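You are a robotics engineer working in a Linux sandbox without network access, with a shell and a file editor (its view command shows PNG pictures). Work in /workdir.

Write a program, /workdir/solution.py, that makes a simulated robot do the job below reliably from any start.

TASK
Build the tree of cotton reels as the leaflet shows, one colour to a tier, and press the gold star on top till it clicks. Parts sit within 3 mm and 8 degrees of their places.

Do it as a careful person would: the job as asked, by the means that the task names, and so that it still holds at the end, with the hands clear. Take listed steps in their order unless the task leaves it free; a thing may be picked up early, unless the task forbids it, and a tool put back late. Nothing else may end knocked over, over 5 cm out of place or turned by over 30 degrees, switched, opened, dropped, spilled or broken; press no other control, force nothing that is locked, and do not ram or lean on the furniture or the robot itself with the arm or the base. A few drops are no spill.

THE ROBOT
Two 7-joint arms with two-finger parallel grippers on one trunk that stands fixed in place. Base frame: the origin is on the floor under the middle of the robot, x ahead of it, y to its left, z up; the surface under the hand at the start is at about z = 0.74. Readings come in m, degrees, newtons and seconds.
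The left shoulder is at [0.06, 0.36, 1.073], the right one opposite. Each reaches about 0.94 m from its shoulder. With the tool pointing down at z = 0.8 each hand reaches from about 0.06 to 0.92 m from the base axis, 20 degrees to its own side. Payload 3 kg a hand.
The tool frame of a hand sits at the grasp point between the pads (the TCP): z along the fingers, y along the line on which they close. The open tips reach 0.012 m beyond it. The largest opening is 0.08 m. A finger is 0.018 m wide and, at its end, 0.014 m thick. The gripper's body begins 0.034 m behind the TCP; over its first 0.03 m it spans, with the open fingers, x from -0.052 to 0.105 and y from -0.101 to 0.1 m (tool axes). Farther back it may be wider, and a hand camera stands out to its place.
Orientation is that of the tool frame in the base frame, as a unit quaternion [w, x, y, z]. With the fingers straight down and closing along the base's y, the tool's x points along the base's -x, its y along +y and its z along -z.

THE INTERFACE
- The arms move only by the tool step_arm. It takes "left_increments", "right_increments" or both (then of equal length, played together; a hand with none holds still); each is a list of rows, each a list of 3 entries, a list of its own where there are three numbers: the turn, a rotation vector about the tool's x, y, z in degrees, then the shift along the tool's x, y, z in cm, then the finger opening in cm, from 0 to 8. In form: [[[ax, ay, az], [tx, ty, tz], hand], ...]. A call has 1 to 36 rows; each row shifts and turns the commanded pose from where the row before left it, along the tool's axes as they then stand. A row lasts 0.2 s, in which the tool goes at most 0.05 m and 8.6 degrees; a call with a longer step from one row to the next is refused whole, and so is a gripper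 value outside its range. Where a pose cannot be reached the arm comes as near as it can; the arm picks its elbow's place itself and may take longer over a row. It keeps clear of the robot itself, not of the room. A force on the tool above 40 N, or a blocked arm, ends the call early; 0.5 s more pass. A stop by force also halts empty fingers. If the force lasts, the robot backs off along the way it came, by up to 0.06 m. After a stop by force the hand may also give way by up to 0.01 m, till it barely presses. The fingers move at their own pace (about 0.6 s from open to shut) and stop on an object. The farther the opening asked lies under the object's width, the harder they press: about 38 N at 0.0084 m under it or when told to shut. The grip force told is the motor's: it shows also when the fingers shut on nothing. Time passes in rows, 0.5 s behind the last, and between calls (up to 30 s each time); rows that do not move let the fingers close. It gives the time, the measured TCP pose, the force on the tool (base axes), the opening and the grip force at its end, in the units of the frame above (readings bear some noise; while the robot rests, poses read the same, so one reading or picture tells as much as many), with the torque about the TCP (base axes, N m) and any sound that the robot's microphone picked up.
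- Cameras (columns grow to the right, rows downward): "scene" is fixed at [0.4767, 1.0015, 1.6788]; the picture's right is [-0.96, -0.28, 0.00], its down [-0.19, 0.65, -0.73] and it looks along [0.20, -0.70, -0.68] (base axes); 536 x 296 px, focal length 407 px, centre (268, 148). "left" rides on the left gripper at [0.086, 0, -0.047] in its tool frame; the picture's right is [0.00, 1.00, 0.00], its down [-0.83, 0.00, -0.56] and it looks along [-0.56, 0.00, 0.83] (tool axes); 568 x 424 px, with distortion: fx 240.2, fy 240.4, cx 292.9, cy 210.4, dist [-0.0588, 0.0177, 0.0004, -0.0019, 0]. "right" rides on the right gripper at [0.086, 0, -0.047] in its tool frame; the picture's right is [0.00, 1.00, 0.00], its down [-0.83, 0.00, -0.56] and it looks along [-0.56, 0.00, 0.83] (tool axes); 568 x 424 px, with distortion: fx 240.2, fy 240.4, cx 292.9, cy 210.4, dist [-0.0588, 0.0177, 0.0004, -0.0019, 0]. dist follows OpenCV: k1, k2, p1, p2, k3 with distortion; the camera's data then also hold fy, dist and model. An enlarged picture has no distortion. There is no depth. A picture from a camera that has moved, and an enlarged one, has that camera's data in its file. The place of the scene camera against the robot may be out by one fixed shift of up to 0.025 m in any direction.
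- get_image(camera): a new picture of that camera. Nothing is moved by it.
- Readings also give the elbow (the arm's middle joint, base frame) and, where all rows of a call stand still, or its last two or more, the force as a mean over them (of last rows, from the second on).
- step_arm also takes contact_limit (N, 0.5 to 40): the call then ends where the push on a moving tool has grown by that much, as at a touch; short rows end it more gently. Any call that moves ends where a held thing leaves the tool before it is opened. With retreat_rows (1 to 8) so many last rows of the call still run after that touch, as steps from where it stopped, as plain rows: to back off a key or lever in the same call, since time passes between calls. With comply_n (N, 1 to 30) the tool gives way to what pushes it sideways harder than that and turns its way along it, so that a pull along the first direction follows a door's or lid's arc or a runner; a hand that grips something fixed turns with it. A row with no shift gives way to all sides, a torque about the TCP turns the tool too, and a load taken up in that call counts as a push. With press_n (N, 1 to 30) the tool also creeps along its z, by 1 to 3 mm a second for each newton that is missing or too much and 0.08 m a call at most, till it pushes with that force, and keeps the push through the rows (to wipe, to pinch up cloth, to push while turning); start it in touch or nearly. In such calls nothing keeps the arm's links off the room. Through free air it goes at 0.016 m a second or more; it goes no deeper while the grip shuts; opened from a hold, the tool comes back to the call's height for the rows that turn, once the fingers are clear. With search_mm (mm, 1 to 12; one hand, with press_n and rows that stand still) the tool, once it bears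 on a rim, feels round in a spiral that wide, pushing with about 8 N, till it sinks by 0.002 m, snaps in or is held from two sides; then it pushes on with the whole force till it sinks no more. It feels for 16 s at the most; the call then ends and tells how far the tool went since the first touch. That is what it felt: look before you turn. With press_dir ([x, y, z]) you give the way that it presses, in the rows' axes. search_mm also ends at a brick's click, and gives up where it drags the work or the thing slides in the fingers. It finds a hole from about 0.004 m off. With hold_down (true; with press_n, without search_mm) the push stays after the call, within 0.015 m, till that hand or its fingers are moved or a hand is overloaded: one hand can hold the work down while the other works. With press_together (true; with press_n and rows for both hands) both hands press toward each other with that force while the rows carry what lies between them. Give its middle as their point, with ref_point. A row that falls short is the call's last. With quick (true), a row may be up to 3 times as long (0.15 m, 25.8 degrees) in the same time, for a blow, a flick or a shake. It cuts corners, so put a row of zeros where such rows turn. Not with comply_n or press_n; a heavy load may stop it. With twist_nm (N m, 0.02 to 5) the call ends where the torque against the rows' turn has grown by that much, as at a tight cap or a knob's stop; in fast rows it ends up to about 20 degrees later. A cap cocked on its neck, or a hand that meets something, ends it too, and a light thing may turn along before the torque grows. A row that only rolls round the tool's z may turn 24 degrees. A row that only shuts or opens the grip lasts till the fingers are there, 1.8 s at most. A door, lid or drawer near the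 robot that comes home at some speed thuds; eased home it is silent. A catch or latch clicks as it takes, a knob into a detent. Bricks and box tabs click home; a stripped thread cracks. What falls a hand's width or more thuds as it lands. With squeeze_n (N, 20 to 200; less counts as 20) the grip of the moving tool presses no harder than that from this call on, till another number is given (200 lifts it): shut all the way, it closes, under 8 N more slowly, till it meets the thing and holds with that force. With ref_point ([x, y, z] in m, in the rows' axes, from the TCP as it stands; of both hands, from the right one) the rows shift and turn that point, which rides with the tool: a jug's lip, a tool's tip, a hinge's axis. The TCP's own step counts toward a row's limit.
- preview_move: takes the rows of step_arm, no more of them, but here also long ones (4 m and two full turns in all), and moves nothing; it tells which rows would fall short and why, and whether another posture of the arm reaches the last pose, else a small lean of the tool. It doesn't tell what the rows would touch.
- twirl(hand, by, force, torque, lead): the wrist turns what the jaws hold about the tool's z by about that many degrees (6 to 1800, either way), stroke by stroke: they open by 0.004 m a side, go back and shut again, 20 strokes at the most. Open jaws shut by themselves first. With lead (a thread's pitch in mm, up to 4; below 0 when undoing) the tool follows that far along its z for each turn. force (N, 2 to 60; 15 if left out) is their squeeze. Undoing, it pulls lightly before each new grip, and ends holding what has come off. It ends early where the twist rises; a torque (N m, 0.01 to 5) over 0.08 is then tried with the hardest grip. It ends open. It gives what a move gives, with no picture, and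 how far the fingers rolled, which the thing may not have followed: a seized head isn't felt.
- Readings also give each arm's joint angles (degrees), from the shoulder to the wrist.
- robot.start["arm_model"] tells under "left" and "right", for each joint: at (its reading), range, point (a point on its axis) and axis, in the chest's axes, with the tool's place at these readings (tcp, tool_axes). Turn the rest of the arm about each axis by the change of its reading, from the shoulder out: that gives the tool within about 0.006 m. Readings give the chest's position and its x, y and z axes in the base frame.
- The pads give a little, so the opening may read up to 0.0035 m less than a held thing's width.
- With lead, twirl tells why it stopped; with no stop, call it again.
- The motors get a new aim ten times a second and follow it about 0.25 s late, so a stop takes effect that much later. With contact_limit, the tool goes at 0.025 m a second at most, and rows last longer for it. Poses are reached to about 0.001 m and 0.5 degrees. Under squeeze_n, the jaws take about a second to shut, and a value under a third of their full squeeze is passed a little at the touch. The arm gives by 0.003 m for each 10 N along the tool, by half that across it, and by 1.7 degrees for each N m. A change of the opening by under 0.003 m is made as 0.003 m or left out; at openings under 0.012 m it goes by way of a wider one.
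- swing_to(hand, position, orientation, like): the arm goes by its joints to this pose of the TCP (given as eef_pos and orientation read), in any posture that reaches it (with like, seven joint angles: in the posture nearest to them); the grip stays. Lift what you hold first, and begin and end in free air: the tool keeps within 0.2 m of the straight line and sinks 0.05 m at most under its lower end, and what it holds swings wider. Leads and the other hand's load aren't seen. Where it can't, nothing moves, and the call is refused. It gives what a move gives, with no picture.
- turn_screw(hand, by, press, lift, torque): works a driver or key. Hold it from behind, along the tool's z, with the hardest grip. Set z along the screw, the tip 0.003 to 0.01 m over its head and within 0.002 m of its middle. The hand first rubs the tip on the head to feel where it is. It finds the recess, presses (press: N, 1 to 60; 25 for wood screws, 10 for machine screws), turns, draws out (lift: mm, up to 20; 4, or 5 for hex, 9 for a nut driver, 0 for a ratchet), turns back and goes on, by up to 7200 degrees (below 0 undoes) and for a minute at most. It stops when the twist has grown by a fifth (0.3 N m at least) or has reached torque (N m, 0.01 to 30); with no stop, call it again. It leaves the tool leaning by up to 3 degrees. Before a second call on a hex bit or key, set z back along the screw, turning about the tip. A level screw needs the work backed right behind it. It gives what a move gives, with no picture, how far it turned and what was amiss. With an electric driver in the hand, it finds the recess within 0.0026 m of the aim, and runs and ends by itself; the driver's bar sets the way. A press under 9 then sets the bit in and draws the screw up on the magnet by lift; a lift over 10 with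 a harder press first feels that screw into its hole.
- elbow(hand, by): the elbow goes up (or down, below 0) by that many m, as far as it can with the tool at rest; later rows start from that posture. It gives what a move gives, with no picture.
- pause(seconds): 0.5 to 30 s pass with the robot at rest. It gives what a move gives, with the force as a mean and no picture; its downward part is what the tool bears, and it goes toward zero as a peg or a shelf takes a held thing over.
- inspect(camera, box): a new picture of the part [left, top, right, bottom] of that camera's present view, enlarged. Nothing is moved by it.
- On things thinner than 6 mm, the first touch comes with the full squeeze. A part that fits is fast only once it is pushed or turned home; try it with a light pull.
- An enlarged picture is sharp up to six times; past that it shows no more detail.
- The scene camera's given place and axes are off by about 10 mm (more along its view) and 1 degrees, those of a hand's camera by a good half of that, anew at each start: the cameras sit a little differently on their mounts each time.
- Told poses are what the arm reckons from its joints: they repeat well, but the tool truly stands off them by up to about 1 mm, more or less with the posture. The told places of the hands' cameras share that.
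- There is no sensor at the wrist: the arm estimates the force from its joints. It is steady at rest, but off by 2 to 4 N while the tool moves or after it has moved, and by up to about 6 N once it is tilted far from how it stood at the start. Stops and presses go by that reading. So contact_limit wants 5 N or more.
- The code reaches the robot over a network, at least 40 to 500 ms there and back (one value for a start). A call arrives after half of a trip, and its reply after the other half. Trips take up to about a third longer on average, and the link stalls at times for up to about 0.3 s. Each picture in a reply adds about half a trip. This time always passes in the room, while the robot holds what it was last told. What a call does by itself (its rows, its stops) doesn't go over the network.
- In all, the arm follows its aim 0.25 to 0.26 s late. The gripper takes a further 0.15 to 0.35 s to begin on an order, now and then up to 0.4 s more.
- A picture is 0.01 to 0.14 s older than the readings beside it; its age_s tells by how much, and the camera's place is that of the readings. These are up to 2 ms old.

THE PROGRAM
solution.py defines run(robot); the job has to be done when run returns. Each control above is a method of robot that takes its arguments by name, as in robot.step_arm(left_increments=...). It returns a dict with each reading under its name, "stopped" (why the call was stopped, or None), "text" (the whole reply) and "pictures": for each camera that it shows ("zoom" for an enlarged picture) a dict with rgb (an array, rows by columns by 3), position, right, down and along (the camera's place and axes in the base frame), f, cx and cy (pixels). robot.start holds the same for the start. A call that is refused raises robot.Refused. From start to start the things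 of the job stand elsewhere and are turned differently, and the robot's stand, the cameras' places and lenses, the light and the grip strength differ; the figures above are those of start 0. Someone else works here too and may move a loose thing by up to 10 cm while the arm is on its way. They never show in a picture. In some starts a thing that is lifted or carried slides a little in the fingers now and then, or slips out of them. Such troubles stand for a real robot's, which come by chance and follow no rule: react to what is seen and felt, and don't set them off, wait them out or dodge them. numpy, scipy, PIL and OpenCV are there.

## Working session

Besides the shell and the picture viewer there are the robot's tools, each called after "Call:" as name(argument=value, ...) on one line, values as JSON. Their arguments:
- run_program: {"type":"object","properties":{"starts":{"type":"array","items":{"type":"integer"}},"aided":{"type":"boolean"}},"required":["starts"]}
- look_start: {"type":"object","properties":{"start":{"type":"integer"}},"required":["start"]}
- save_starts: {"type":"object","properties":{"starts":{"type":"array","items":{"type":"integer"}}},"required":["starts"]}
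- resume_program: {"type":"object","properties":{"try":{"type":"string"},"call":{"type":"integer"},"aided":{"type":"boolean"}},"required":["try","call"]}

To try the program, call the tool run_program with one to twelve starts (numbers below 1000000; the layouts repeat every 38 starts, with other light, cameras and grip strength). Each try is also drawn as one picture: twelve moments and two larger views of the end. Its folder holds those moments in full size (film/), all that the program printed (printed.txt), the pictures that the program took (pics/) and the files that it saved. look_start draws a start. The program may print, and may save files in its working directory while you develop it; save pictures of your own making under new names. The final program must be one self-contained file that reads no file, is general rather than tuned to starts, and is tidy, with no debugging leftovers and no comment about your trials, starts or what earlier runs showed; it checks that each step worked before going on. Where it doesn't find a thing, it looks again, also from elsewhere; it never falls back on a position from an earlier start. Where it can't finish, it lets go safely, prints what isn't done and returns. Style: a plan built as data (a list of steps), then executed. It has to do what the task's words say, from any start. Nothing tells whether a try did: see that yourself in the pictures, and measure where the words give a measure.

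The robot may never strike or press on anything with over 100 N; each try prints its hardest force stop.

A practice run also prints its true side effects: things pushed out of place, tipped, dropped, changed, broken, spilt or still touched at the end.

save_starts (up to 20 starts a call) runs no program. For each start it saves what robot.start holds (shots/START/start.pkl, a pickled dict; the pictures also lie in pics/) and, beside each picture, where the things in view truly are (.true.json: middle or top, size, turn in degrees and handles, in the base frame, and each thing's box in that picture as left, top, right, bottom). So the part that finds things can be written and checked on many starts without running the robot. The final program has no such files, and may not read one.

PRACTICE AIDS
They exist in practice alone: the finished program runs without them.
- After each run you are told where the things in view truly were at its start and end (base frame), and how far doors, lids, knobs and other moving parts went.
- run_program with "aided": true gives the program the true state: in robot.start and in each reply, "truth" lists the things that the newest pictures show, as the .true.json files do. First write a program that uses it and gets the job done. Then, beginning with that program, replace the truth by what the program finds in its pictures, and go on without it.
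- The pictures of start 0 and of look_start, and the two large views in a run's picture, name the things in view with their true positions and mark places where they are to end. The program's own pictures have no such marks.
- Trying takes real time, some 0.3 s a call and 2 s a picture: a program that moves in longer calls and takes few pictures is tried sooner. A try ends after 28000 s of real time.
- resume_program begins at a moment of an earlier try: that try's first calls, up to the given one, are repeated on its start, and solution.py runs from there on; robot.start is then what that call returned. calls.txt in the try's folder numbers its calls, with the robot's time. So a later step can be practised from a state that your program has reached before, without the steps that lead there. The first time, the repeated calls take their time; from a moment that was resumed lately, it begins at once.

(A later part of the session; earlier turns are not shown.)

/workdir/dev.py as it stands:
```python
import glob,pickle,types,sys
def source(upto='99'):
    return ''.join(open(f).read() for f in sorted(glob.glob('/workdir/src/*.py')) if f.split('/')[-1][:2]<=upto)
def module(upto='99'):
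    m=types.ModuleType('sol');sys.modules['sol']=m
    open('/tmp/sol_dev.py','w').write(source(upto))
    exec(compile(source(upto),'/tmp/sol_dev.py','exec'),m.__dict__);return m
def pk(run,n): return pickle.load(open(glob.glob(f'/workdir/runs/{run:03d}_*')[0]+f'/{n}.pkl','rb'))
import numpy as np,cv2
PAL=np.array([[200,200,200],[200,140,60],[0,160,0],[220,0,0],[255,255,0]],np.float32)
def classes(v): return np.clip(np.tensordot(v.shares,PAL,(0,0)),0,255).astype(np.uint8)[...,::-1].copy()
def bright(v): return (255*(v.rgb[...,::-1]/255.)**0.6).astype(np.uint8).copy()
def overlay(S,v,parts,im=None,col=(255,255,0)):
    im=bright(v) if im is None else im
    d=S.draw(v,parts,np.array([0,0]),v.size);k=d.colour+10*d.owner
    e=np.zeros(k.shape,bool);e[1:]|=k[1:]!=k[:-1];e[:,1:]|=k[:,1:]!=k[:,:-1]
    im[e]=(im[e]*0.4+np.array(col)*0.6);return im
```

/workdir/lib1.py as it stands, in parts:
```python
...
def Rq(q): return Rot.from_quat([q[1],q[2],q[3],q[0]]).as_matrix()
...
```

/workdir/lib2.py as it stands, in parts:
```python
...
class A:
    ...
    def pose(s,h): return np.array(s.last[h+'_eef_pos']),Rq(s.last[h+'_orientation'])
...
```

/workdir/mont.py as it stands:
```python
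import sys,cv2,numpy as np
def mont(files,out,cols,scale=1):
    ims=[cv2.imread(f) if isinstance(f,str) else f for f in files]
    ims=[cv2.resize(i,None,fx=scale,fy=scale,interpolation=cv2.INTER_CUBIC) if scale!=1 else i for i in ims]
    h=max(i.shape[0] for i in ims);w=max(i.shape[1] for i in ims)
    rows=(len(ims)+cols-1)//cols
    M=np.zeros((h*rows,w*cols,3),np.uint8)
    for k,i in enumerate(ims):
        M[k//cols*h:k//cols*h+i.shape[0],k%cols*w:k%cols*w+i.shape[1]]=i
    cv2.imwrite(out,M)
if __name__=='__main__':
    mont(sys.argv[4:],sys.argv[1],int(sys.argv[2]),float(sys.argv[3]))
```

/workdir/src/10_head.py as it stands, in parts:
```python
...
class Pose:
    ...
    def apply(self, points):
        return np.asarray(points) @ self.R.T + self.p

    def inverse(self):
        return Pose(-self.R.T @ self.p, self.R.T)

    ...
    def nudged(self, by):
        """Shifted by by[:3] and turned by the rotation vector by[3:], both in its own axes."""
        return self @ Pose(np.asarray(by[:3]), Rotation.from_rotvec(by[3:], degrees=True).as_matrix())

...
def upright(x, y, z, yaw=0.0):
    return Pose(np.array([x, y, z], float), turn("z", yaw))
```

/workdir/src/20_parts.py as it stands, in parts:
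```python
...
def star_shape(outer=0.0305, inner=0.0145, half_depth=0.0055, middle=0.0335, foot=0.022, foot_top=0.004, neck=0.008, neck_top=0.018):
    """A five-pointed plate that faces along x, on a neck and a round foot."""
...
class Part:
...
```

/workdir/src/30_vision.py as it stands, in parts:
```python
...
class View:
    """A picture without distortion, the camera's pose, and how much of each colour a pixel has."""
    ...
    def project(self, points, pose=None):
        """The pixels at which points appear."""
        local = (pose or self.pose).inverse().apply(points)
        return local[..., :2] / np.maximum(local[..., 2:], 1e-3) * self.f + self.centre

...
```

```bash
cd /workdir && cat lib1.py lib2.py; cat ba0.py; ls runs runs/007* runs/008* runs/009*; ls shots/0 shots/0/pics
```

```text
import numpy as np, cv2, pickle
from scipy.spatial.transform import Rotation as Rot
def Rq(q): return Rot.from_quat([q[1],q[2],q[3],q[0]]).as_matrix()
DOWN=np.diag([-1.,1,-1])
def Rz(a): return Rot.from_euler('z',a,degrees=True).as_matrix()
def Ry(a): return Rot.from_euler('y',a,degrees=True).as_matrix()
def ori(yaw,tilt): return Rz(yaw)@Ry(-tilt)@DOWN
SH={'left':np.array([0.06,0.36,1.073]),'right':np.array([0.06,-0.36,1.073])}
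def reach(h,p,yaw,tilt):
    R=ori(yaw,tilt); z=R[:,2]; w=np.array(p)-0.207*z; d=SH[h]-w; u=d-z*(d@z); u/=np.linalg.norm(u)
    a=np.degrees(np.arctan2(u@R[:,1],u@R[:,0]))
    head=np.degrees(np.arctan2(p[1]-SH[h][1],p[0]-SH[h][0]))
    a=yaw-head+(a-(yaw-head)+180)%360-180
    return round(float(np.linalg.norm(d-0.088*u)),4),round(float(a if h=='left' else -a),1)
class A:
    def cur(s,h):
        p,R=s.pose(h); y,t,r=Rot.from_matrix(R@DOWN).as_euler('ZYX',degrees=True)
        e=np.degrees(np.arctan2(p[1]-SH[h][1],p[0]-SH[h][0]))+s.last[h+'_joint angles'][6]*(1 if h=='left' else -1)
        return e+(y-e+180)%360-180,-t
    def __init__(s,robot):
        s.r=robot; s.last=robot.start; s.g={'left':8,'right':8}; s.yt={'left':(0,0),'right':(0,0)}
    def pose(s,h): return np.array(s.last[h+'_eef_pos']),Rq(s.last[h+'_orientation'])
    def rows(s,h,p,yaw=None,tilt=None,g=None,step=0.04,n=None):
        p0,R0=s.pose(h); y0,t0=s.cur(h)
        yaw=s.yt[h][0] if yaw is None else yaw; tilt=s.yt[h][1] if tilt is None else tilt
        if g is not None:s.g[h]=g
        d=np.array(p)-p0
        if n is None:n=int(max(1,np.ceil(np.linalg.norm(d)/step),np.ceil(np.hypot(yaw-y0,tilt-t0)/7.5)))
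        rows=[];Rc=R0
        for i in range(1,n+1):
            R=ori(y0+(yaw-y0)*i/n,t0+(tilt-t0)*i/n)
            rows.append([list(Rot.from_matrix(Rc.T@R).as_rotvec(degrees=True)),list(Rc.T@d/n*100),s.g[h]])
            Rc=R
        s.yt[h]=(yaw,tilt)
        return rows
    def show(s,h,tag=''):
        p,R=s.pose(h); e=Rot.from_matrix(R@ori(*s.yt[h]).T).as_rotvec(degrees=True)
        print(tag,h,p,reach(h,p,*s.cur(h)),s.last[h+'_joint angles'][3::3],'rot',e.round(2),'F',s.last[h+'_force'],'w',s.last[h+'_gripper_width'],s.last[h+'_grasp_force'],s.last['stopped'],s.last['clock'],[l for l in s.last['text'].split('\n') if not l.startswith(('left_','right_','clock','chest','left joints','right joints'))])
    def move(s,h,p,yaw=None,tilt=None,g=None,step=0.04,n=None,**kw):
        rows=s.rows(h,p,yaw,tilt,g,step,n)
        for i in range(0,len(rows),36):
            s.last=s.r.step_arm(**{h+'_increments':rows[i:i+36]},**kw)
        s.show(h,'move %s'%np.round(p,4))
        return s.last
    def raw(s,h,rows,**kw):
        s.last=s.r.step_arm(**{h+'_increments':rows},**kw); s.show(h,'raw %s'%rows[0]); return s.last
    def keep(s,name,pic):
        cv2.imwrite(name+'.png',pic['rgb'][...,::-1]); pickle.dump((pic,{k:v for k,v in s.last.items() if k!='pictures'}),open(name+'.pkl','wb'))
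    def img(s,cam,name):
        r=s.r.get_image(camera=cam); s.keep(name,r['pictures'][cam]); return r['pictures'][cam]
    def zoom(s,cam,box,name):
        r=s.r.inspect(camera=cam,box=[int(b) for b in box]); s.keep(name,r['pictures']['zoom']); return r['pictures']['zoom']
    def aim(s,h,target,dist,yaw,tilt):
        R=ori(yaw,tilt); cam=np.array(target)-dist*(R@np.array([-0.56,0,0.83]))
        p=cam-R@np.array([0.086,0,-0.047])
        while reach(h,p,yaw,tilt)[0]>0.70: p[:2]+=0.01*(SH[h]-p)[:2]
        return s.move(h,p,yaw,tilt)
    def zoomat(s,h,P,rad,name):
        p,R=s.pose(h); c=p+R@np.array([0.086,0,-0.047]); C=R@np.array([[0,1,0],[-.827,0,-.562],[-.562,0,.827]]).T
        q=C.T@(np.array(P)-c); u=292+240*q[0]/q[2]; v=210+240*q[1]/q[2]; r=240*rad/q[2]
        return s.zoom(h,[max(0,u-r*1.34),max(0,v-r),min(568,u+r*1.34),min(424,v+r)],name)
import numpy as np, cv2, pickle
from scipy.spatial.transform import Rotation as Rot
def Rq(q): return Rot.from_quat([q[1],q[2],q[3],q[0]]).as_matrix()
DOWN=np.diag([-1.,1,-1])
def Rz(a): return Rot.from_euler('z',a,degrees=True).as_matrix()
def Ry(a): return Rot.from_euler('y',a,degrees=True).as_matrix()
def ori(yaw,tilt): return Rz(yaw)@Ry(-tilt)@DOWN
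SH={'left':np.array([0.06,0.36,1.073]),'right':np.array([0.06,-0.36,1.073])}
def reach(h,p,yaw,tilt):
    R=ori(yaw,tilt); z=R[:,2]; w=np.array(p)-0.207*z; d=SH[h]-w; u=d-z*(d@z); u/=np.linalg.norm(u)
    a=np.degrees(np.arctan2(u@R[:,1],u@R[:,0]))
    head=np.degrees(np.arctan2(p[1]-SH[h][1],p[0]-SH[h][0]))
    a=yaw-head+(a-(yaw-head)+180)%360-180
    return round(float(np.linalg.norm(d-0.088*u)),4),round(float(a if h=='left' else -a),1)
class A:
    def cur(s,h):
        p,R=s.pose(h); y,t,r=Rot.from_matrix(R@DOWN).as_euler('ZYX',degrees=True)
        e=np.degrees(np.arctan2(p[1]-SH[h][1],p[0]-SH[h][0]))+s.last[h+'_joint angles'][6]*(1 if h=='left' else -1)
        return e+(y-e+180)%360-180,-t
    def __init__(s,robot):
        s.r=robot; s.last=robot.start; s.g={'left':8,'right':8}; s.yt={'left':(0,0),'right':(0,0)}
    def pose(s,h): return np.array(s.last[h+'_eef_pos']),Rq(s.last[h+'_orientation'])
    def rows(s,h,p,yaw=None,tilt=None,g=None,step=0.04,n=None):
        p0,R0=s.pose(h); y0,t0=s.cur(h)
        yaw=s.yt[h][0] if yaw is None else yaw; tilt=s.yt[h][1] if tilt is None else tilt
        if g is not None:s.g[h]=g
        d=np.array(p)-p0
        if n is None:n=int(max(1,np.ceil(np.linalg.norm(d)/step),np.ceil(np.hypot(yaw-y0,tilt-t0)/7.5)))
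        rows=[];Rc=R0
        for i in range(1,n+1):
            R=ori(y0+(yaw-y0)*i/n,t0+(tilt-t0)*i/n)
            rows.append([list(Rot.from_matrix(Rc.T@R).as_rotvec(degrees=True)),list(Rc.T@d/n*100),s.g[h]])
            Rc=R
        s.yt[h]=(yaw,tilt)
        return rows
    def show(s,h,tag=''):
        p,R=s.pose(h); e=Rot.from_matrix(R@ori(*s.yt[h]).T).as_rotvec(degrees=True)
        print(tag,h,p,reach(h,p,*s.cur(h)),s.last[h+'_joint angles'][3::3],'rot',e.round(2),'F',s.last[h+'_force'],'w',s.last[h+'_gripper_width'],s.last[h+'_grasp_force'],s.last['stopped'],s.last['clock'],[l for l in s.last['text'].split('\n') if not l.startswith(('left_','right_','clock','chest','left joints','right joints'))])
    def move(s,h,p,yaw=None,tilt=None,g=None,step=0.04,n=None,**kw):
        rows=s.rows(h,p,yaw,tilt,g,step,n)
        for i in range(0,len(rows),36):
            s.last=s.r.step_arm(**{h+'_increments':rows[i:i+36]},**kw)
        s.show(h,'move %s'%np.round(p,4))
        return s.last
    def raw(s,h,rows,**kw):
        s.last=s.r.step_arm(**{h+'_increments':rows},**kw); s.show(h,'raw %s'%rows[0]); return s.last
    def keep(s,name,pic):
        cv2.imwrite(name+'.png',pic['rgb'][...,::-1]); pickle.dump((pic,{k:v for k,v in s.last.items() if k!='pictures'}),open(name+'.pkl','wb'))
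    def img(s,cam,name):
        r=s.r.get_image(camera=cam); s.keep(name,r['pictures'][cam]); return r['pictures'][cam]
    def zoom(s,cam,box,name):
        r=s.r.inspect(camera=cam,box=[int(b) for b in box]); s.keep(name,r['pictures']['zoom']); return r['pictures']['zoom']
    def aim(s,h,target,dist,yaw,tilt):
        R=ori(yaw,tilt); cam=np.array(target)-dist*(R@np.array([-0.56,0,0.83]))
        p=cam-R@np.array([0.086,0,-0.047])
        while reach(h,p,yaw,tilt)[0]>0.70: p[:2]+=0.01*(SH[h]-p)[:2]
        return s.move(h,p,yaw,tilt)
    def zoomat(s,h,P,rad,name):
        p,R=s.pose(h); c=p+R@np.array([0.086,0,-0.047]); C=R@np.array([[0,1,0],[-.827,0,-.562],[-.562,0,.827]]).T
        q=C.T@(np.array(P)-c); u=292+240*q[0]/q[2]; v=210+240*q[1]/q[2]; r=240*rad/q[2]
        return s.zoom(h,[max(0,u-r*1.34),max(0,v-r),min(568,u+r*1.34),min(424,v+r)],name)
class B(A):
    def __init__(s,robot):
        super().__init__(robot); s.cmd={h:A.pose(s,h) for h in ('left','right')}; s.yt={h:s.cur(h) for h in ('left','right')}
    def go(s,h,p=None,yaw=None,tilt=None,g=None,step=0.04,still=0,**kw):
        p0,R0=s.cmd[h]; y0,t0=s.yt[h]
        p=p0 if p is None else np.array(p,float); yaw=y0 if yaw is None else yaw; tilt=t0 if tilt is None else tilt
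        if g is not None:s.g[h]=g
        d=p-p0
        n=int(max(1,np.ceil(np.linalg.norm(d)/step),np.ceil(np.hypot(yaw-y0,tilt-t0)/7.5)))
        rows=[];Rc=R0
        for i in range(1,n+1):
            R=ori(y0+(yaw-y0)*i/n,t0+(tilt-t0)*i/n)
            rows.append([list(Rot.from_matrix(Rc.T@R).as_rotvec(degrees=True)),list(Rc.T@d/n*100),s.g[h]])
            Rc=R
        rows+=[[[0,0,0],[0,0,0],s.g[h]]]*still
        s.yt[h]=(yaw,tilt); s.cmd[h]=(p,Rc)
        for i in range(0,len(rows),36):
            s.last=s.r.step_arm(**{h+'_increments':rows[i:i+36]},**kw)
        s.show(h,'go %s'%np.round(p,4))
        if s.last['stopped'] or np.linalg.norm(s.pose(h)[0]-p)>0.003 or 'press_n' in kw: s.cmd[h]=s.pose(h)
        return s.last
    def tr(s,name,near):
        t=[t for t in s.r.get_image(camera='scene')['truth'] if name in t['name']] if False else None
import numpy as np,cv2,pickle
from scipy.optimize import least_squares
from scipy.spatial.transform import Rotation as Rot
from scipy import ndimage as ni
R0='runs/007_start0/'
def load(n): return pickle.load(open(R0+n+'.pkl','rb'))[0]
def beads(pic):
    im=pic['rgb'].astype(float)+8
    red=(im[...,0]-im[...,1])/(im[...,0]+im[...,1])
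    m=ni.binary_fill_holes(ni.binary_closing(red>0.38,iterations=2))
    lab,n=ni.label(m); out=[]
    for i in range(1,n+1):
        ys,xs=np.nonzero(lab==i)
        if len(xs)<80 or len(xs)>2500 or xs.min()<2 or ys.min()<2 or xs.max()>im.shape[1]-3 or ys.max()>im.shape[0]-3: continue
        out.append((xs.mean(),ys.mean(),np.sqrt(len(xs)/np.pi)))
    return np.array(out)
def cam(pic,off):
    C=np.array([pic['right'],pic['down'],pic['along']]).T
    u,_,vt=np.linalg.svd(C);C=u@vt
    return pic['position']+C@off[:3],C@Rot.from_rotvec(off[3:]).as_matrix()
def proj(pic,off,P):
    c,C=cam(pic,off);q=(np.atleast_2d(P)-c)@C
    return q[:,:2]/q[:,2:]*pic['f']+[pic['cx'],pic['cy']],q[:,2]
def ring(x,y,z,yaw,r,n):
    a=yaw+2*np.pi*np.arange(n)/n
    return np.c_[x+r*np.cos(a),y+r*np.sin(a),np.full(n,z)]
if __name__=='__main__':
    pics=[load('bz%d'%i) for i in range(10)]
    obs=[]
    P=ring(.747,.12,.763,0,.085,7)
    for p in pics:
        b=beads(p);uv,_=proj(p,np.zeros(6),P)
        d=np.linalg.norm(b[:,None,:2]-uv[None],axis=2)
        k=d.min(0)<45
        obs.append((np.nonzero(k)[0],b[d.argmin(0)][k]))
    def res(x,sel=range(10)):
        P=ring(*x[6:11],7);o=[]
        for j in sel:
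            p=pics[j];k,b=obs[j]
            uv,z=proj(p,x[:6],P[k]);o.append(((uv-b[:,:2])*z[:,None]/p['f']*1000).ravel())
        return np.concatenate(o)
    x0=np.r_[np.zeros(6),.747,.12,.763,0,.085]
    s=least_squares(res,x0,x_scale=0.001);x=s.x
    print(x[:3]*1000,np.degrees(x[3:6]),x[6:],np.sqrt(np.mean(s.fun**2)))
    for j in range(10):
        r=res(x,[j]).reshape(-1,2);uv,z=proj(pics[j],x[:6],ring(*x[6:11],7)[obs[j][0]])
        print(j,len(r),r.mean(0).round(2),r.std(0).round(2),(obs[j][1][:,2]*z/pics[j]['f']*1000).round(1))
    pickle.dump(x,open('x0.pkl','wb'))
    for sel in ([0,3,5,8],[0,2,4,7],[1,3,6,9],[0,2,3]):
        s=least_squares(lambda y:res(np.r_[y,x[10]],sel),x0[:10],x_scale=0.001);y=s.x
        print(sel,(y[:3]*1000).round(2),np.degrees(y[3:6]).round(2),y[6:].round(4),np.sqrt(np.mean(s.fun**2)))
    p=load('b0');print({k:v for k,v in p.items() if k!='rgb'});p=load('bz0');print({k:v for k,v in p.items() if k!='rgb'})
runs:
003_start0
004_start0
005_start0
006_start0
007_start0
008_start0
009_start0

runs/007_start0:
b0.pkl
b0.png
b1.pkl
b1.png
b2.pkl
b2.png
b3.pkl
b3.png
b4.pkl
b4.png
b5.pkl
b5.png
b6.pkl
b6.png
b7.pkl
b7.png
b8.pkl
b8.png
b9.pkl
b9.png
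bz0.pkl
bz0.png
bz1.pkl
bz1.png
bz2.pkl
bz2.png
bz3.pkl
bz3.png
bz4.pkl
bz4.png
bz5.pkl
bz5.png
bz6.pkl
bz6.png
bz7.pkl
bz7.png
bz8.pkl
bz8.png
bz9.pkl
bz9.png
calls.txt
film
film.png
g0.pkl
g0.png
g1.pkl
g1.png
g2.pkl
g2.png
gz0.pkl
gz0.png
gz1.pkl
gz1.png
gz2.pkl
gz2.png
lz0.pkl
lz0.png
lz1.pkl
lz1.png
lz2.pkl
lz2.png
peg.pkl
peg.png
pics
post.pkl
post.png
printed.txt
s0.pkl
s0.png
s1.pkl
s1.png
s2.pkl
s2.png
s3.pkl
s3.png
s4.pkl
s4.png
solution.py
sz0.pkl
sz0.png
sz1.pkl
sz1.png
sz2.pkl
sz2.png
sz3.pkl
sz3.png
sz4.pkl
sz4.png
sz5.pkl
sz5.png
t0.pkl
t0.png
t0s.pkl
t0s.png
t1.pkl
t1.png
tz0.pkl
tz0.png
tz1.pkl
tz1.png
tz2.pkl
tz2.png
tz3.pkl
tz3.png
tz4.pkl
tz4.png

runs/008_start0:
Ldone.pkl
Ldone.png
Lgrip.pkl
Lgrip.png
Lgripz.pkl
Lgripz.png
Lover.pkl
Lover.png
Lpre.pkl
Lpre.png
Lside.pkl
Lside.png
calls.txt
done.pkl
done.png
film
film.png
grip0.pkl
grip0.png
grip4.pkl
grip4.png
gripz0.pkl
gripz0.png
gripz4.pkl
gripz4.png
over0.pkl
over0.png
over1.pkl
over1.png
over2.pkl
over2.png
over3.pkl
over3.png
over4.pkl
over4.png
over5.pkl
over5.png
over6.pkl
over6.png
overz0.pkl
overz0.png
overz1.pkl
overz1.png
overz2.pkl
overz2.png
overz3.pkl
overz3.png
overz4.pkl
overz4.png
overz5.pkl
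overz5.png
overz6.pkl
overz6.png
pics
pre0.pkl
pre0.png
pre4.pkl
pre4.png
prez0.pkl
prez0.png
prez4.pkl
prez4.png
printed.txt
seat0.pkl
seat0.png
seat1.pkl
seat1.png
seat2.pkl
seat2.png
seat3.pkl
seat3.png
seat4.pkl
seat4.png
seat5.pkl
seat5.png
seat6.pkl
seat6.png
solution.py

runs/009_start0:
Sdone.pkl
Sdone.png
Sgrip.pkl
Sgrip.png
Sgripz.pkl
Sgripz.png
Sover.pkl
Sover.png
Spre.pkl
Spre.png
Sprez.pkl
Sprez.png
Sside.pkl
Sside.png
Tat.pkl
Tat.png
Tdone.pkl
Tdone.png
Tgrip.pkl
Tgrip.png
Tgripz.pkl
Tgripz.png
Tover.pkl
Tover.png
Tpre.pkl
Tpre.png
Tpressed.pkl
Tpressed.png
Tprez.pkl
Tprez.png
Tseat.pkl
Tseat.png
Tside.pkl
Tside.png
Tsidez.pkl
Tsidez.png
calls.txt
film
film.png
pics
printed.txt
solution.py
shots/0:
pics
start.pkl

shots/0/pics:
000_left.json
000_left.png
000_left.true.json
000_right.json
000_right.png
000_right.true.json
000_scene.json
000_scene.png
000_scene.true.json
```

```bash
cd /workdir && python3 mont.py v/a.png 3 0.9 runs/007_start0/sz0.png runs/007_start0/sz1.png runs/007_start0/sz2.png runs/007_start0/sz3.png runs/007_start0/sz4.png runs/007_start0/sz5.png runs/009_start0/Tgripz.png runs/009_start0/Tsidez.png runs/009_start0/Tdone.png; cat shots/0/pics/000_scene.true.json | head -60
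```

```text
{"time_s": 0.0, "things": [{"name": "tree base", "centre": [0.747, 0.12, 0.779], "size": [0.196, 0.196, 0.079], "yaw": -90.0, "tilt": 0, "foot_top_z": [0.74, 0.819], "box": [233, 139, 293, 186]}, {"name": "green cotton reel", "centre": [0.596, 0.406, 0.762], "size": [0.032, 0.032, 0.044], "yaw": -48.0, "tilt": 0, "foot_top_z": [0.74, 0.784], "box": [279, 232, 291, 252]}, {"name": "green cotton reel", "centre": [0.599, 0.329, 0.762], "size": [0.032, 0.032, 0.044], "yaw": -31.0, "tilt": 0, "foot_top_z": [0.74, 0.784], "box": [285, 210, 297, 229]}, {"name": "green cotton reel", "centre": [0.598, 0.182, 0.762], "size": [0.032, 0.032, 0.044], "yaw": 24.0, "tilt": 0, "foot_top_z": [0.74, 0.784], "box": [298, 174, 309, 191]}, {"name": "green cotton reel", "centre": [0.672, 0.399, 0.762], "size": [0.032, 0.032, 0.044], "yaw": 56.0, "tilt": 0, "foot_top_z": [0.74, 0.784], "box": [253, 224, 265, 243]}, {"name": "green cotton reel", "centre": [0.679, 0.333, 0.762], "size": [0.032, 0.032, 0.044], "yaw": 87.0, "tilt": 0, "foot_top_z": [0.74, 0.784], "box": [258, 205, 269, 223]}, {"name": "green cotton reel", "centre": [0.599, 0.254, 0.762], "size": [0.032, 0.032, 0.044], "yaw": 155.0, "tilt": 0, "foot_top_z": [0.74, 0.784], "box": [292, 191, 303, 209]}, {"name": "green cotton reel", "centre": [0.734, 0.387, 0.762], "size": [0.032, 0.032, 0.044], "yaw": 168.0, "tilt": 0, "foot_top_z": [0.74, 0.784], "box": [233, 215, 245, 234]}, {"name": "large round tier", "centre": [0.869, 0.325, 0.772], "size": [0.15, 0.15, 0.065], "yaw": -67.0, "tilt": 0, "foot_top_z": [0.74, 0.805], "box": [178, 182, 229, 222]}, {"name": "red cotton reel", "centre": [0.625, -0.202, 0.762], "size": [0.032, 0.032, 0.044], "yaw": -94.0, "tilt": 0, "foot_top_z": [0.74, 0.784], "box": [315, 101, 324, 116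]}, {"name": "red cotton reel", "centre": [0.604, -0.118, 0.762], "size": [0.032, 0.032, 0.044], "yaw": -91.0, "tilt": 0, "foot_top_z": [0.74, 0.784], "box": [315, 116, 325, 130]}, {"name": "red cotton reel", "centre": [0.599, 0.052, 0.762], "size": [0.032, 0.032, 0.044], "yaw": -26.0, "tilt": 0, "foot_top_z": [0.74, 0.784], "box": [307, 147, 317, 163]}, {"name": "red cotton reel", "centre": [0.657, -0.153, 0.762], "size": [0.032, 0.032, 0.044], "yaw": -2.0, "tilt": 0, "foot_top_z": [0.74, 0.784], "box": [303, 107, 313, 122]}, {"name": "red cotton reel", "centre": [0.598, -0.02, 0.762], "size": [0.032, 0.032, 0.044], "yaw": 53.0, "tilt": 0, "foot_top_z": [0.74, 0.784], "box": [311, 133, 322, 148]}, {"name": "small round tier", "centre": [0.878, -0.033, 0.772], "size": [0.11, 0.11, 0.065], "yaw": -76.0, "tilt": 0, "foot_top_z": [0.74, 0.805], "box": [225, 114, 256, 138]}, {"name": "white cotton reel", "centre": [0.773, -0.083, 0.762], "size": [0.032, 0.032, 0.044], "yaw": 122.0, "tilt": 0, "foot_top_z": [0.74, 0.784], "box": [268, 113, 277, 128]}]}
```

View /workdir/v/a.png

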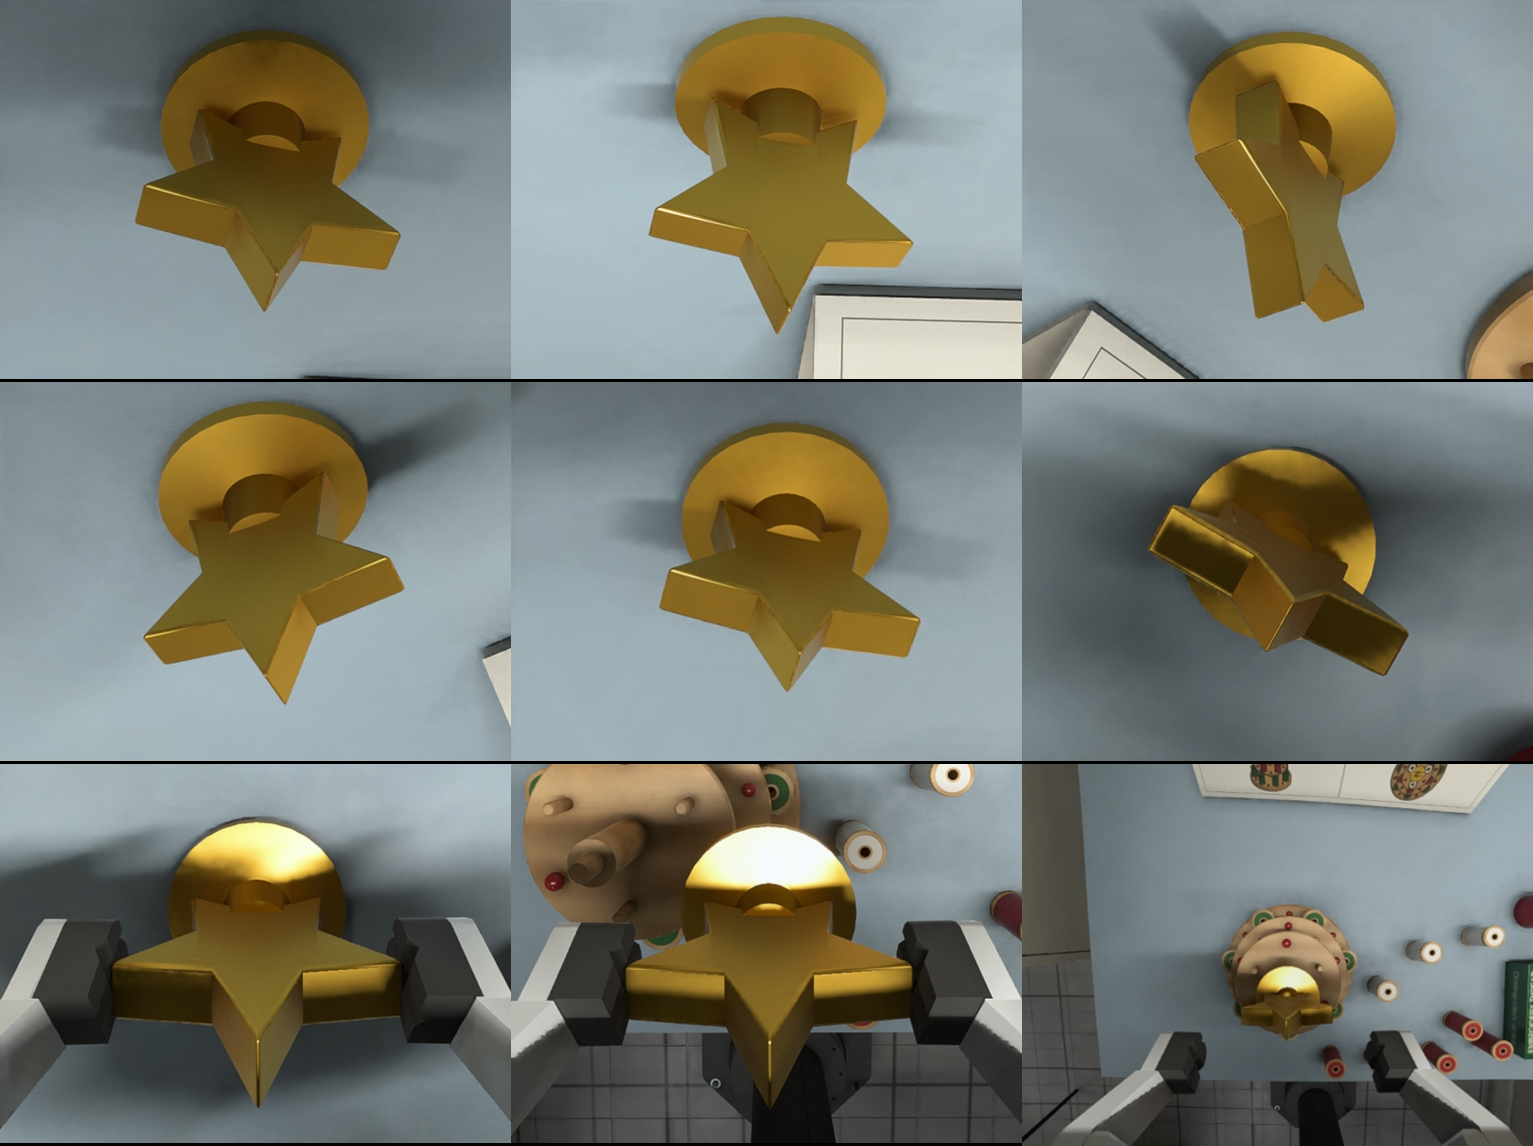

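View /workdir/start0/pics/000_scene.png

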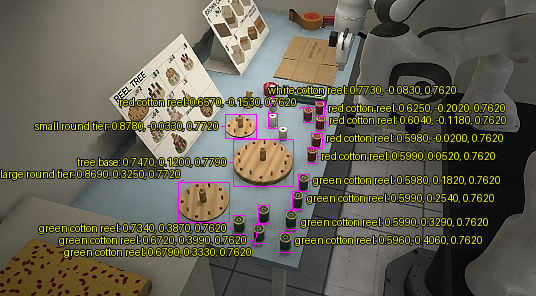

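```bash
cd /workdir && cat > t2.py <<'EOF'
from dev import *
from mont import mont
from scipy.optimize import least_squares
S=module();np.set_printoptions(precision=4,suppress=True,linewidth=150)
pics=[pk(7,'sz%d'%i)[0] for i in range(6)]
vs=[S.View(p) for p in pics]
def mask(v):
    m=(v.shares[S.GOLD]+v.shares[S.WOOD]+v.shares[S.RED])
    b=(m>0.5).astype(np.uint8);n,l,st,_=cv2.connectedComponentsWithStats(b);k=1+np.argmax(st[1:,4])
    # half-way in linear colour: R-B
    from scipy import ndimage as ni
    b=ni.binary_fill_holes(l==k)
    d=v.rgb[...,0].astype(np.float32)-v.rgb[...,2]
    inner=ni.binary_erosion(b,iterations=3);outer=~ni.binary_dilation(b,iterations=3)
    def ext(m):
        return cv2.GaussianBlur(d*m,(0,0),3)/np.maximum(cv2.GaussianBlur(m.astype(np.float32),(0,0),3),1e-9)
    a=np.clip((d-ext(outer))/(ext(inner)-ext(outer)+1e-6),0,1);a[inner]=1;a[outer]=0
    return a.astype(np.float32)
ms=[cv2.GaussianBlur(mask(v),(0,0),2) for v in vs]
def sil(v,shape,pose,cam):
    im=np.zeros((v.size[1]*3,v.size[0]*3),np.uint8)
    for s in shape.solids:
        if isinstance(s,S.Cylinder):
            a=np.linspace(0,2*np.pi,48);P=np.vstack([np.c_[s.radius*np.cos(a),s.radius*np.sin(a),np.full(48,z)] for z in(s.bottom,s.top)])
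        else:P=s.corners
        uv=(v.project(pose.apply(P),cam)*3+1)*16
        cv2.fillConvexPoly(im,cv2.convexHull(uv.round().astype(np.int32)),255,cv2.LINE_8,4)
    return cv2.GaussianBlur(cv2.resize(im,tuple(v.size),interpolation=cv2.INTER_AREA).astype(np.float32)/255,(0,0),2)
def un(x):
    return S.star_shape(*(x[:8]/1000)),S.upright(x[8]/1000,x[9]/1000,.74,x[10]),np.r_[x[11:14]/1000,x[14:17]]
def res(x):
    sh,po,mo=un(x)
    return np.concatenate([(sil(v,sh,po,v.told.nudged(mo))-m)[::2,::2].ravel() for v,m in zip(vs,ms)]+[x[11:14]*0.3,(x[6:8]-[8,18])*.3])
x=np.r_[31,14.5,5.5,33.5,25,4,8,18,897,-175,-14,np.zeros(6)]
st=np.r_[np.full(10,.15),.4,.15,.15,.15,.05,.05,.1]
for it in range(25):
    r=res(x);J=np.array([(res(x+st*e)-res(x-st*e))/2 for e in np.eye(len(x))]).T
    d=np.linalg.solve(J.T@J+1e-3*np.eye(len(x)),-J.T@r);x=x+d*st
    print(it,r@r,x.round(2))
sh,po,mo=un(x)
pickle.dump(mo,open('xr0.pkl','wb'))
mont([overlay(S,S.View(p,mo),[S.Part(sh,po)]) for p in pics],'v/a.png',3,1)
EOF
python3 t2.py | tail -4
```

```text
21 714.8847425660258 [  30.23   14.3     5.51   33.99   25.51    5.66    8.     18.    896.98 -173.58  -14.13   -1.19    3.04    7.84    0.45   -0.22    0.34]
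22 714.2888189300083 [  30.22   14.3     5.51   34.02   25.48    5.73    8.     18.    896.97 -173.59  -14.08   -1.19    3.11    7.93    0.46   -0.22    0.31]
23 714.2779636093139 [  30.22   14.29    5.51   33.97   25.5     5.67    8.     18.    896.98 -173.58  -14.1    -1.19    3.06    7.94    0.45   -0.22    0.33]
24 714.8944472905893 [  30.22   14.31    5.5    33.93   25.5     5.64    8.     18.    896.98 -173.58  -14.08   -1.19    2.99    8.02    0.44   -0.22    0.33]
```

View /workdir/v/a.png

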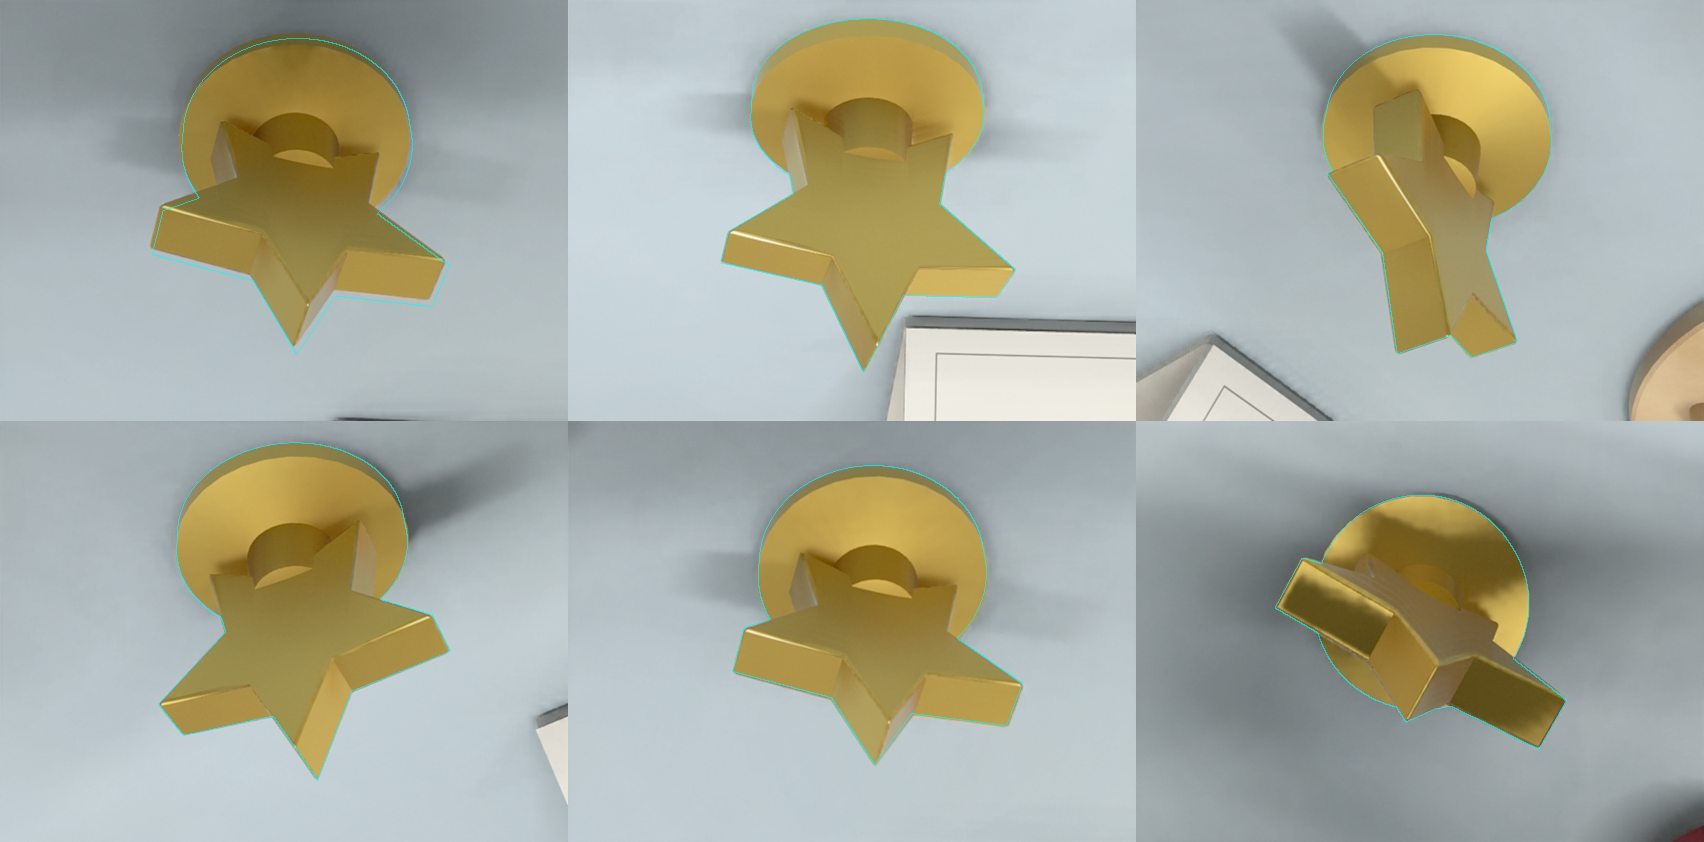

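```bash
cd /workdir && cat runs/007_start0/solution.py | tail -40; grep -n right runs/007_start0/printed.txt | cut -c1-260; cat > t3.py <<'EOF'
from dev import *
S=module();np.set_printoptions(precision=5,suppress=True,linewidth=150)
from lib1 import Rq
for n in ['s0','sz0','s1','sz1','s2','sz2','s3','sz3','s4','sz4','sz5','tz0','tz1','tz2','tz3','tz4']:
    p,r=pk(7,n);v=S.View(p)
    T=S.Pose(np.array(r['right_eef_pos']),Rq(r['right_orientation']))
    print(n,(T.inverse()@v.told).p,p.get('age_s'),v.told.p)
EOF
python3 t3.py
```

```text
def run(robot):
    a=A(robot)
    B=[0.747,0.12,0.76]
    a.move('right',[0.5,-0.35,1.05])
    for i,(d,y,t) in enumerate([(0.25,0,0),(0.25,0,-15),(0.25,50,-10),(0.25,-60,-15),(0.25,-110,-25),(0.25,-170,-30),(0.25,-90,-34),(0.33,0,0),(0.25,0,20),(0.19,0,-10)]):
        a.aim('left',B,d,y,t)
        a.img('left','b%d'%i); a.zoomat('left',B,0.095,'bz%d'%i)
    a.zoomat('left',[0.671,0.12,0.77],0.02,'peg'); a.zoomat('left',[0.747,0.12,0.80],0.03,'post')
    p=a.pose('left')[0]
    for k in range(3): a.raw('left',[[[0,0,0],[0,0,0],8]])
    for k in range(4): a.raw('left',[[[0,0,0],[0.05,0,0],8]])
    for k in range(4): a.raw('left',[[[0,0,0],[-0.05,0,0],8]])
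    for k in range(4): a.raw('left',[[[0,0,0],[0,0.02,0],8]])
    for k in range(4): a.raw('left',[[[0,0,0],[0,-0.1,0],8]])
    for k in range(4): a.move('left',p)
    for k in range(3): a.move('left',p+[0,0,0.02],step=0.005)
    L=[0.869,0.325,0.746]
    for i,(d,y,t) in enumerate([(0.2,0,0),(0.2,-50,-15),(0.2,20,15)]):
        a.aim('left',L,d,y,t); a.zoomat('left',[0.869,0.325,0.76],0.08,'lz%d'%i)
    G=[0.599,0.329,0.77]
    for i,(d,y,t) in enumerate([(0.2,0,0),(0.2,0,-30),(0.2,-90,15)]):
        a.aim('left',G,d,y,t); a.zoomat('left',G,0.035,'gz%d'%i); a.img('left','g%d'%i)
    a.move('left',[0.5,0.4,1.05],0,0)
    S=[0.897,-0.175,0.77]
    a.move('right',[0.6,-0.2,1.0])
    for i,(d,y,t) in enumerate([(0.25,0,0),(0.22,0,20),(0.22,50,5),(0.22,-40,10),(0.3,0,-5)]):
        a.aim('right',S,d,y,t); a.zoomat('right',S,0.045,'sz%d'%i); a.zoomat('right',[0.878,-0.033,0.76],0.07,'tz%d'%i); a.img('right','s%d'%i)
    a.move('right',[0.7,-0.15,0.95],90,0)
    a.move('right',[0.7,-0.15,0.95],195,-20)
    for x,y,z,t in [(0.878,-0.033,0.783,25),(0.878,-0.033,0.783,30),(0.878,-0.033,0.783,35),(0.878,-0.033,0.783,45),(0.899,-0.04,0.783,35),(0.899,-0.04,0.783,45),(0.89,-0.04,0.783,45),(0.897,-0.175,0.78,20),(0.897,-0.175,0.78,30)]:
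        yt=a.yt['right']; rows=a.rows('right',[x,y,z],200,-t); a.yt['right']=yt
        r=robot.preview_move(right_increments=rows)
        print(x,y,z,t,r['text'])
    a.move('right',[0.878,-0.033,0.86],202,-35)
    print(a.last['text'])
    a.img('right','t0'); a.img('scene','t0s')
    a.move('right',[0.92,-0.033,0.86],202,-45)
    print(a.last['text'])
    a.move('right',[0.897,-0.175,0.86],195,-30); a.img('right','t1'); a.zoomat('right',S,0.045,'sz5')
    a.move('right',[0.75,-0.1,0.95])
1:move [ 0.5  -0.35  1.05] right [ 0.4993 -0.3504  1.0497] (0.3961, 1.1) [140.6, 3.0] rot [ 0.23 -0.11  0.11] F [0.1, 0.3, 1.4] w 0.08 0.1 None 1.8 []
45:move [ 0.6 -0.2  1. ] right [ 0.5999 -0.1995  0.9997] (0.4941, 16.6) [120.4, 16.8] rot [-0.11  0.11  0.  ] F [1.2, -0.5, -1.4] w 0.08 0.0 None 78.5 []
46:move [ 0.8197 -0.1805  0.9305] right [ 0.8195 -0.1802  0.9325] (0.6961, 13.3) [55.8, 13.3] rot [0.   0.11 0.  ] F [1.7, -0.4, -1.7] w 0.08 0.2 None 80.4 []
47:move [ 0.8157 -0.175   0.8847] right [ 0.8163 -0.176   0.8844] (0.6264, 16.1) [85.9, 19.0] rot [ 0.13 -0.28 -0.09] F [0.0, 0.4, 2.5] w 0.08 0.0 None 82.5 []
48:move [ 0.8417 -0.2168  0.9018] right [ 0.8415 -0.2164  0.9014] (0.6932, -40.4) [57.4, -37.6] rot [0.19 0.03 0.01] F [-1.7, 1.3, -1.2] w 0.08 0.1 None 85.4 []
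49:move [ 0.8352 -0.1408  0.8971] right [ 0.8347 -0.1409  0.8964] (0.6975, 58.1) [54.7, 58.7] rot [-0.32 -0.14  0.06] F [0.8, -1.9, -0.2] w 0.08 0.1 None 90.1 []
50:move [ 0.795  -0.1841  0.9784] right [ 0.7963 -0.1842  0.9781] (0.6985, 13.2) [54.6, 13.4] rot [0.12 0.39 0.11] F [0.3, 1.2, -1.5] w 0.08 0.0 None 93.0 []
51:move [ 0.7  -0.15  0.95] right [ 0.6994 -0.1495  0.9507] (0.5911, -71.6) [96.5, -65.4] rot [ 0.16 -0.16 -0.16] F [0.1, -1.2, -1.6] w 0.08 0.1 None 97.3 []
52:move [ 0.7  -0.15  0.95] right [ 0.6999 -0.1498  0.9495] (0.5219, -176.6) [112.7, -155.8] rot [-0.33 -0.03  0.12] F [-0.3, -0.1, -2.1] w 0.08 0.0 None 101.1 []
53:0.878 -0.033 0.783 25 right hand would fall short: row 7 (row 7: the arm is stretched; short by 0.01 m and 0.0 degrees; no clear posture reaches the last pose from here)
57:0.899 -0.04 0.783 35 right hand would fall short: row 8 (row 8: the arm is stretched; short by 0.01 m and 1.0 degrees; no clear posture reaches the last pose from here)
62:move [ 0.878 -0.033  0.86 ] right [ 0.8777 -0.0326  0.8594] (0.6964, -180.0) [53.6, -162.3] rot [ 0.1   0.03 -0.08] F [2.2, -0.1, -1.2] w 0.08 0.0 None 104.8 []
72:right_eef_pos: [0.8777, -0.0326, 0.8594]
73:right_orientation: [-0.058, 0.936, 0.181, 0.295]
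74:right_force: [2.2, -0.1, -1.2]
75:right_wrist_torque: [0.07, 0.19, 0.13]
76:right_gripper_width: 0.08
77:right_grasp_force: 0.0
78:right_joint angles: [7.2, 70.9, 25.7, 53.6, -39.4, 26.4, -162.3]
79:right_elbow: [0.3761, -0.2841, 1.1058]
80:right joints allow a turn about the tool's z of: [320.0, -50.0]
83:move [ 0.92  -0.033  0.86 ] right [ 0.9131 -0.0337  0.8597] (0.7179, -181.7) [29.8, -170.9] rot [-0.43  1.51  0.03] F [0.8, 0.2, -1.0] w 0.08 0.1 None 106.6 ['right hand out of reach, approached as far as the arm can: row 2 (row 2: the arm is stretched; sho
93:right_eef_pos: [0.9131, -0.0337, 0.8597]
94:right_orientation: [-0.072, 0.912, 0.177, 0.363]
95:right_force: [0.8, 0.2, -1.0]
96:right_wrist_torque: [0.04, 0.04, 0.09]
97:right_gripper_width: 0.08
98:right_grasp_force: 0.1
99:right_joint angles: [11.9, 85.4, 27.6, 29.8, -36.3, 25.1, -170.9]
100:right_elbow: [0.3661, -0.256, 1.0261]
101:right hand out of reach, approached as far as the arm can: row 2 (row 2: the arm is stretched; short by 0.007 m and 2.0 degrees)
102:right joints allow a turn about the tool's z of: [300.0, -40.0]
105:move [ 0.897 -0.175  0.86 ] right [ 0.8975 -0.1735  0.8608] (0.6827, -183.1) [61.5, -165.2] rot [-0.05 -0.04 -0.15] F [-0.4, 0.3, -0.9] w 0.08 0.0 None 108.9 []
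106:move [ 0.75 -0.1   0.95] right [ 0.7501 -0.1005  0.9499] (0.5581, -172.9) [102.5, -144.1] rot [-0.08 -0.04 -0.04] F [-0.4, -0.6, -2.9] w 0.08 0.0 None 111.9 []
s0 [ 0.08609  0.0009  -0.04543] 0.134 [ 0.7335 -0.1793  0.9781]
sz0 [ 0.08559  0.0013  -0.04463] 0.108 [ 0.734  -0.1789  0.9773]
s1 [ 0.08625  0.00177 -0.04616] 0.116 [ 0.7194 -0.1741  0.8978]
sz1 [ 0.08625  0.00177 -0.04616] 0.123 [ 0.7194 -0.1741  0.8978]
s2 [ 0.08581  0.00183 -0.04595] 0.123 [ 0.7826 -0.2839  0.9395]
sz2 [ 0.08592  0.00149 -0.04586] 0.117 [ 0.7828 -0.2842  0.9394]
s3 [ 0.08599  0.00154 -0.04645] 0.109 [ 0.7645 -0.08    0.9267]
sz3 [ 0.08601  0.00154 -0.04635] 0.106 [ 0.7645 -0.08    0.9266]
s4 [ 0.08617  0.00187 -0.04681] 0.113 [ 0.7149 -0.1826  1.0328]
sz4 [ 0.08616  0.00167 -0.04671] 0.11 [ 0.7149 -0.1828  1.0327]
sz5 [ 0.08612  0.00113 -0.04598] 0.119 [ 0.9476 -0.1613  0.9437]
tz0 [ 0.08599  0.001   -0.04563] 0.111 [ 0.7336 -0.1792  0.9783]
tz1 [ 0.08625  0.00177 -0.04616] 0.136 [ 0.7194 -0.1741  0.8978]
tz2 [ 0.08574  0.00176 -0.04594] 0.123 [ 0.7827 -0.2839  0.9395]
tz3 [ 0.08599  0.00154 -0.04645] 0.129 [ 0.7645 -0.08    0.9267]
tz4 [ 0.08617  0.00177 -0.04681] 0.133 [ 0.7149 -0.1827  1.0328]
```

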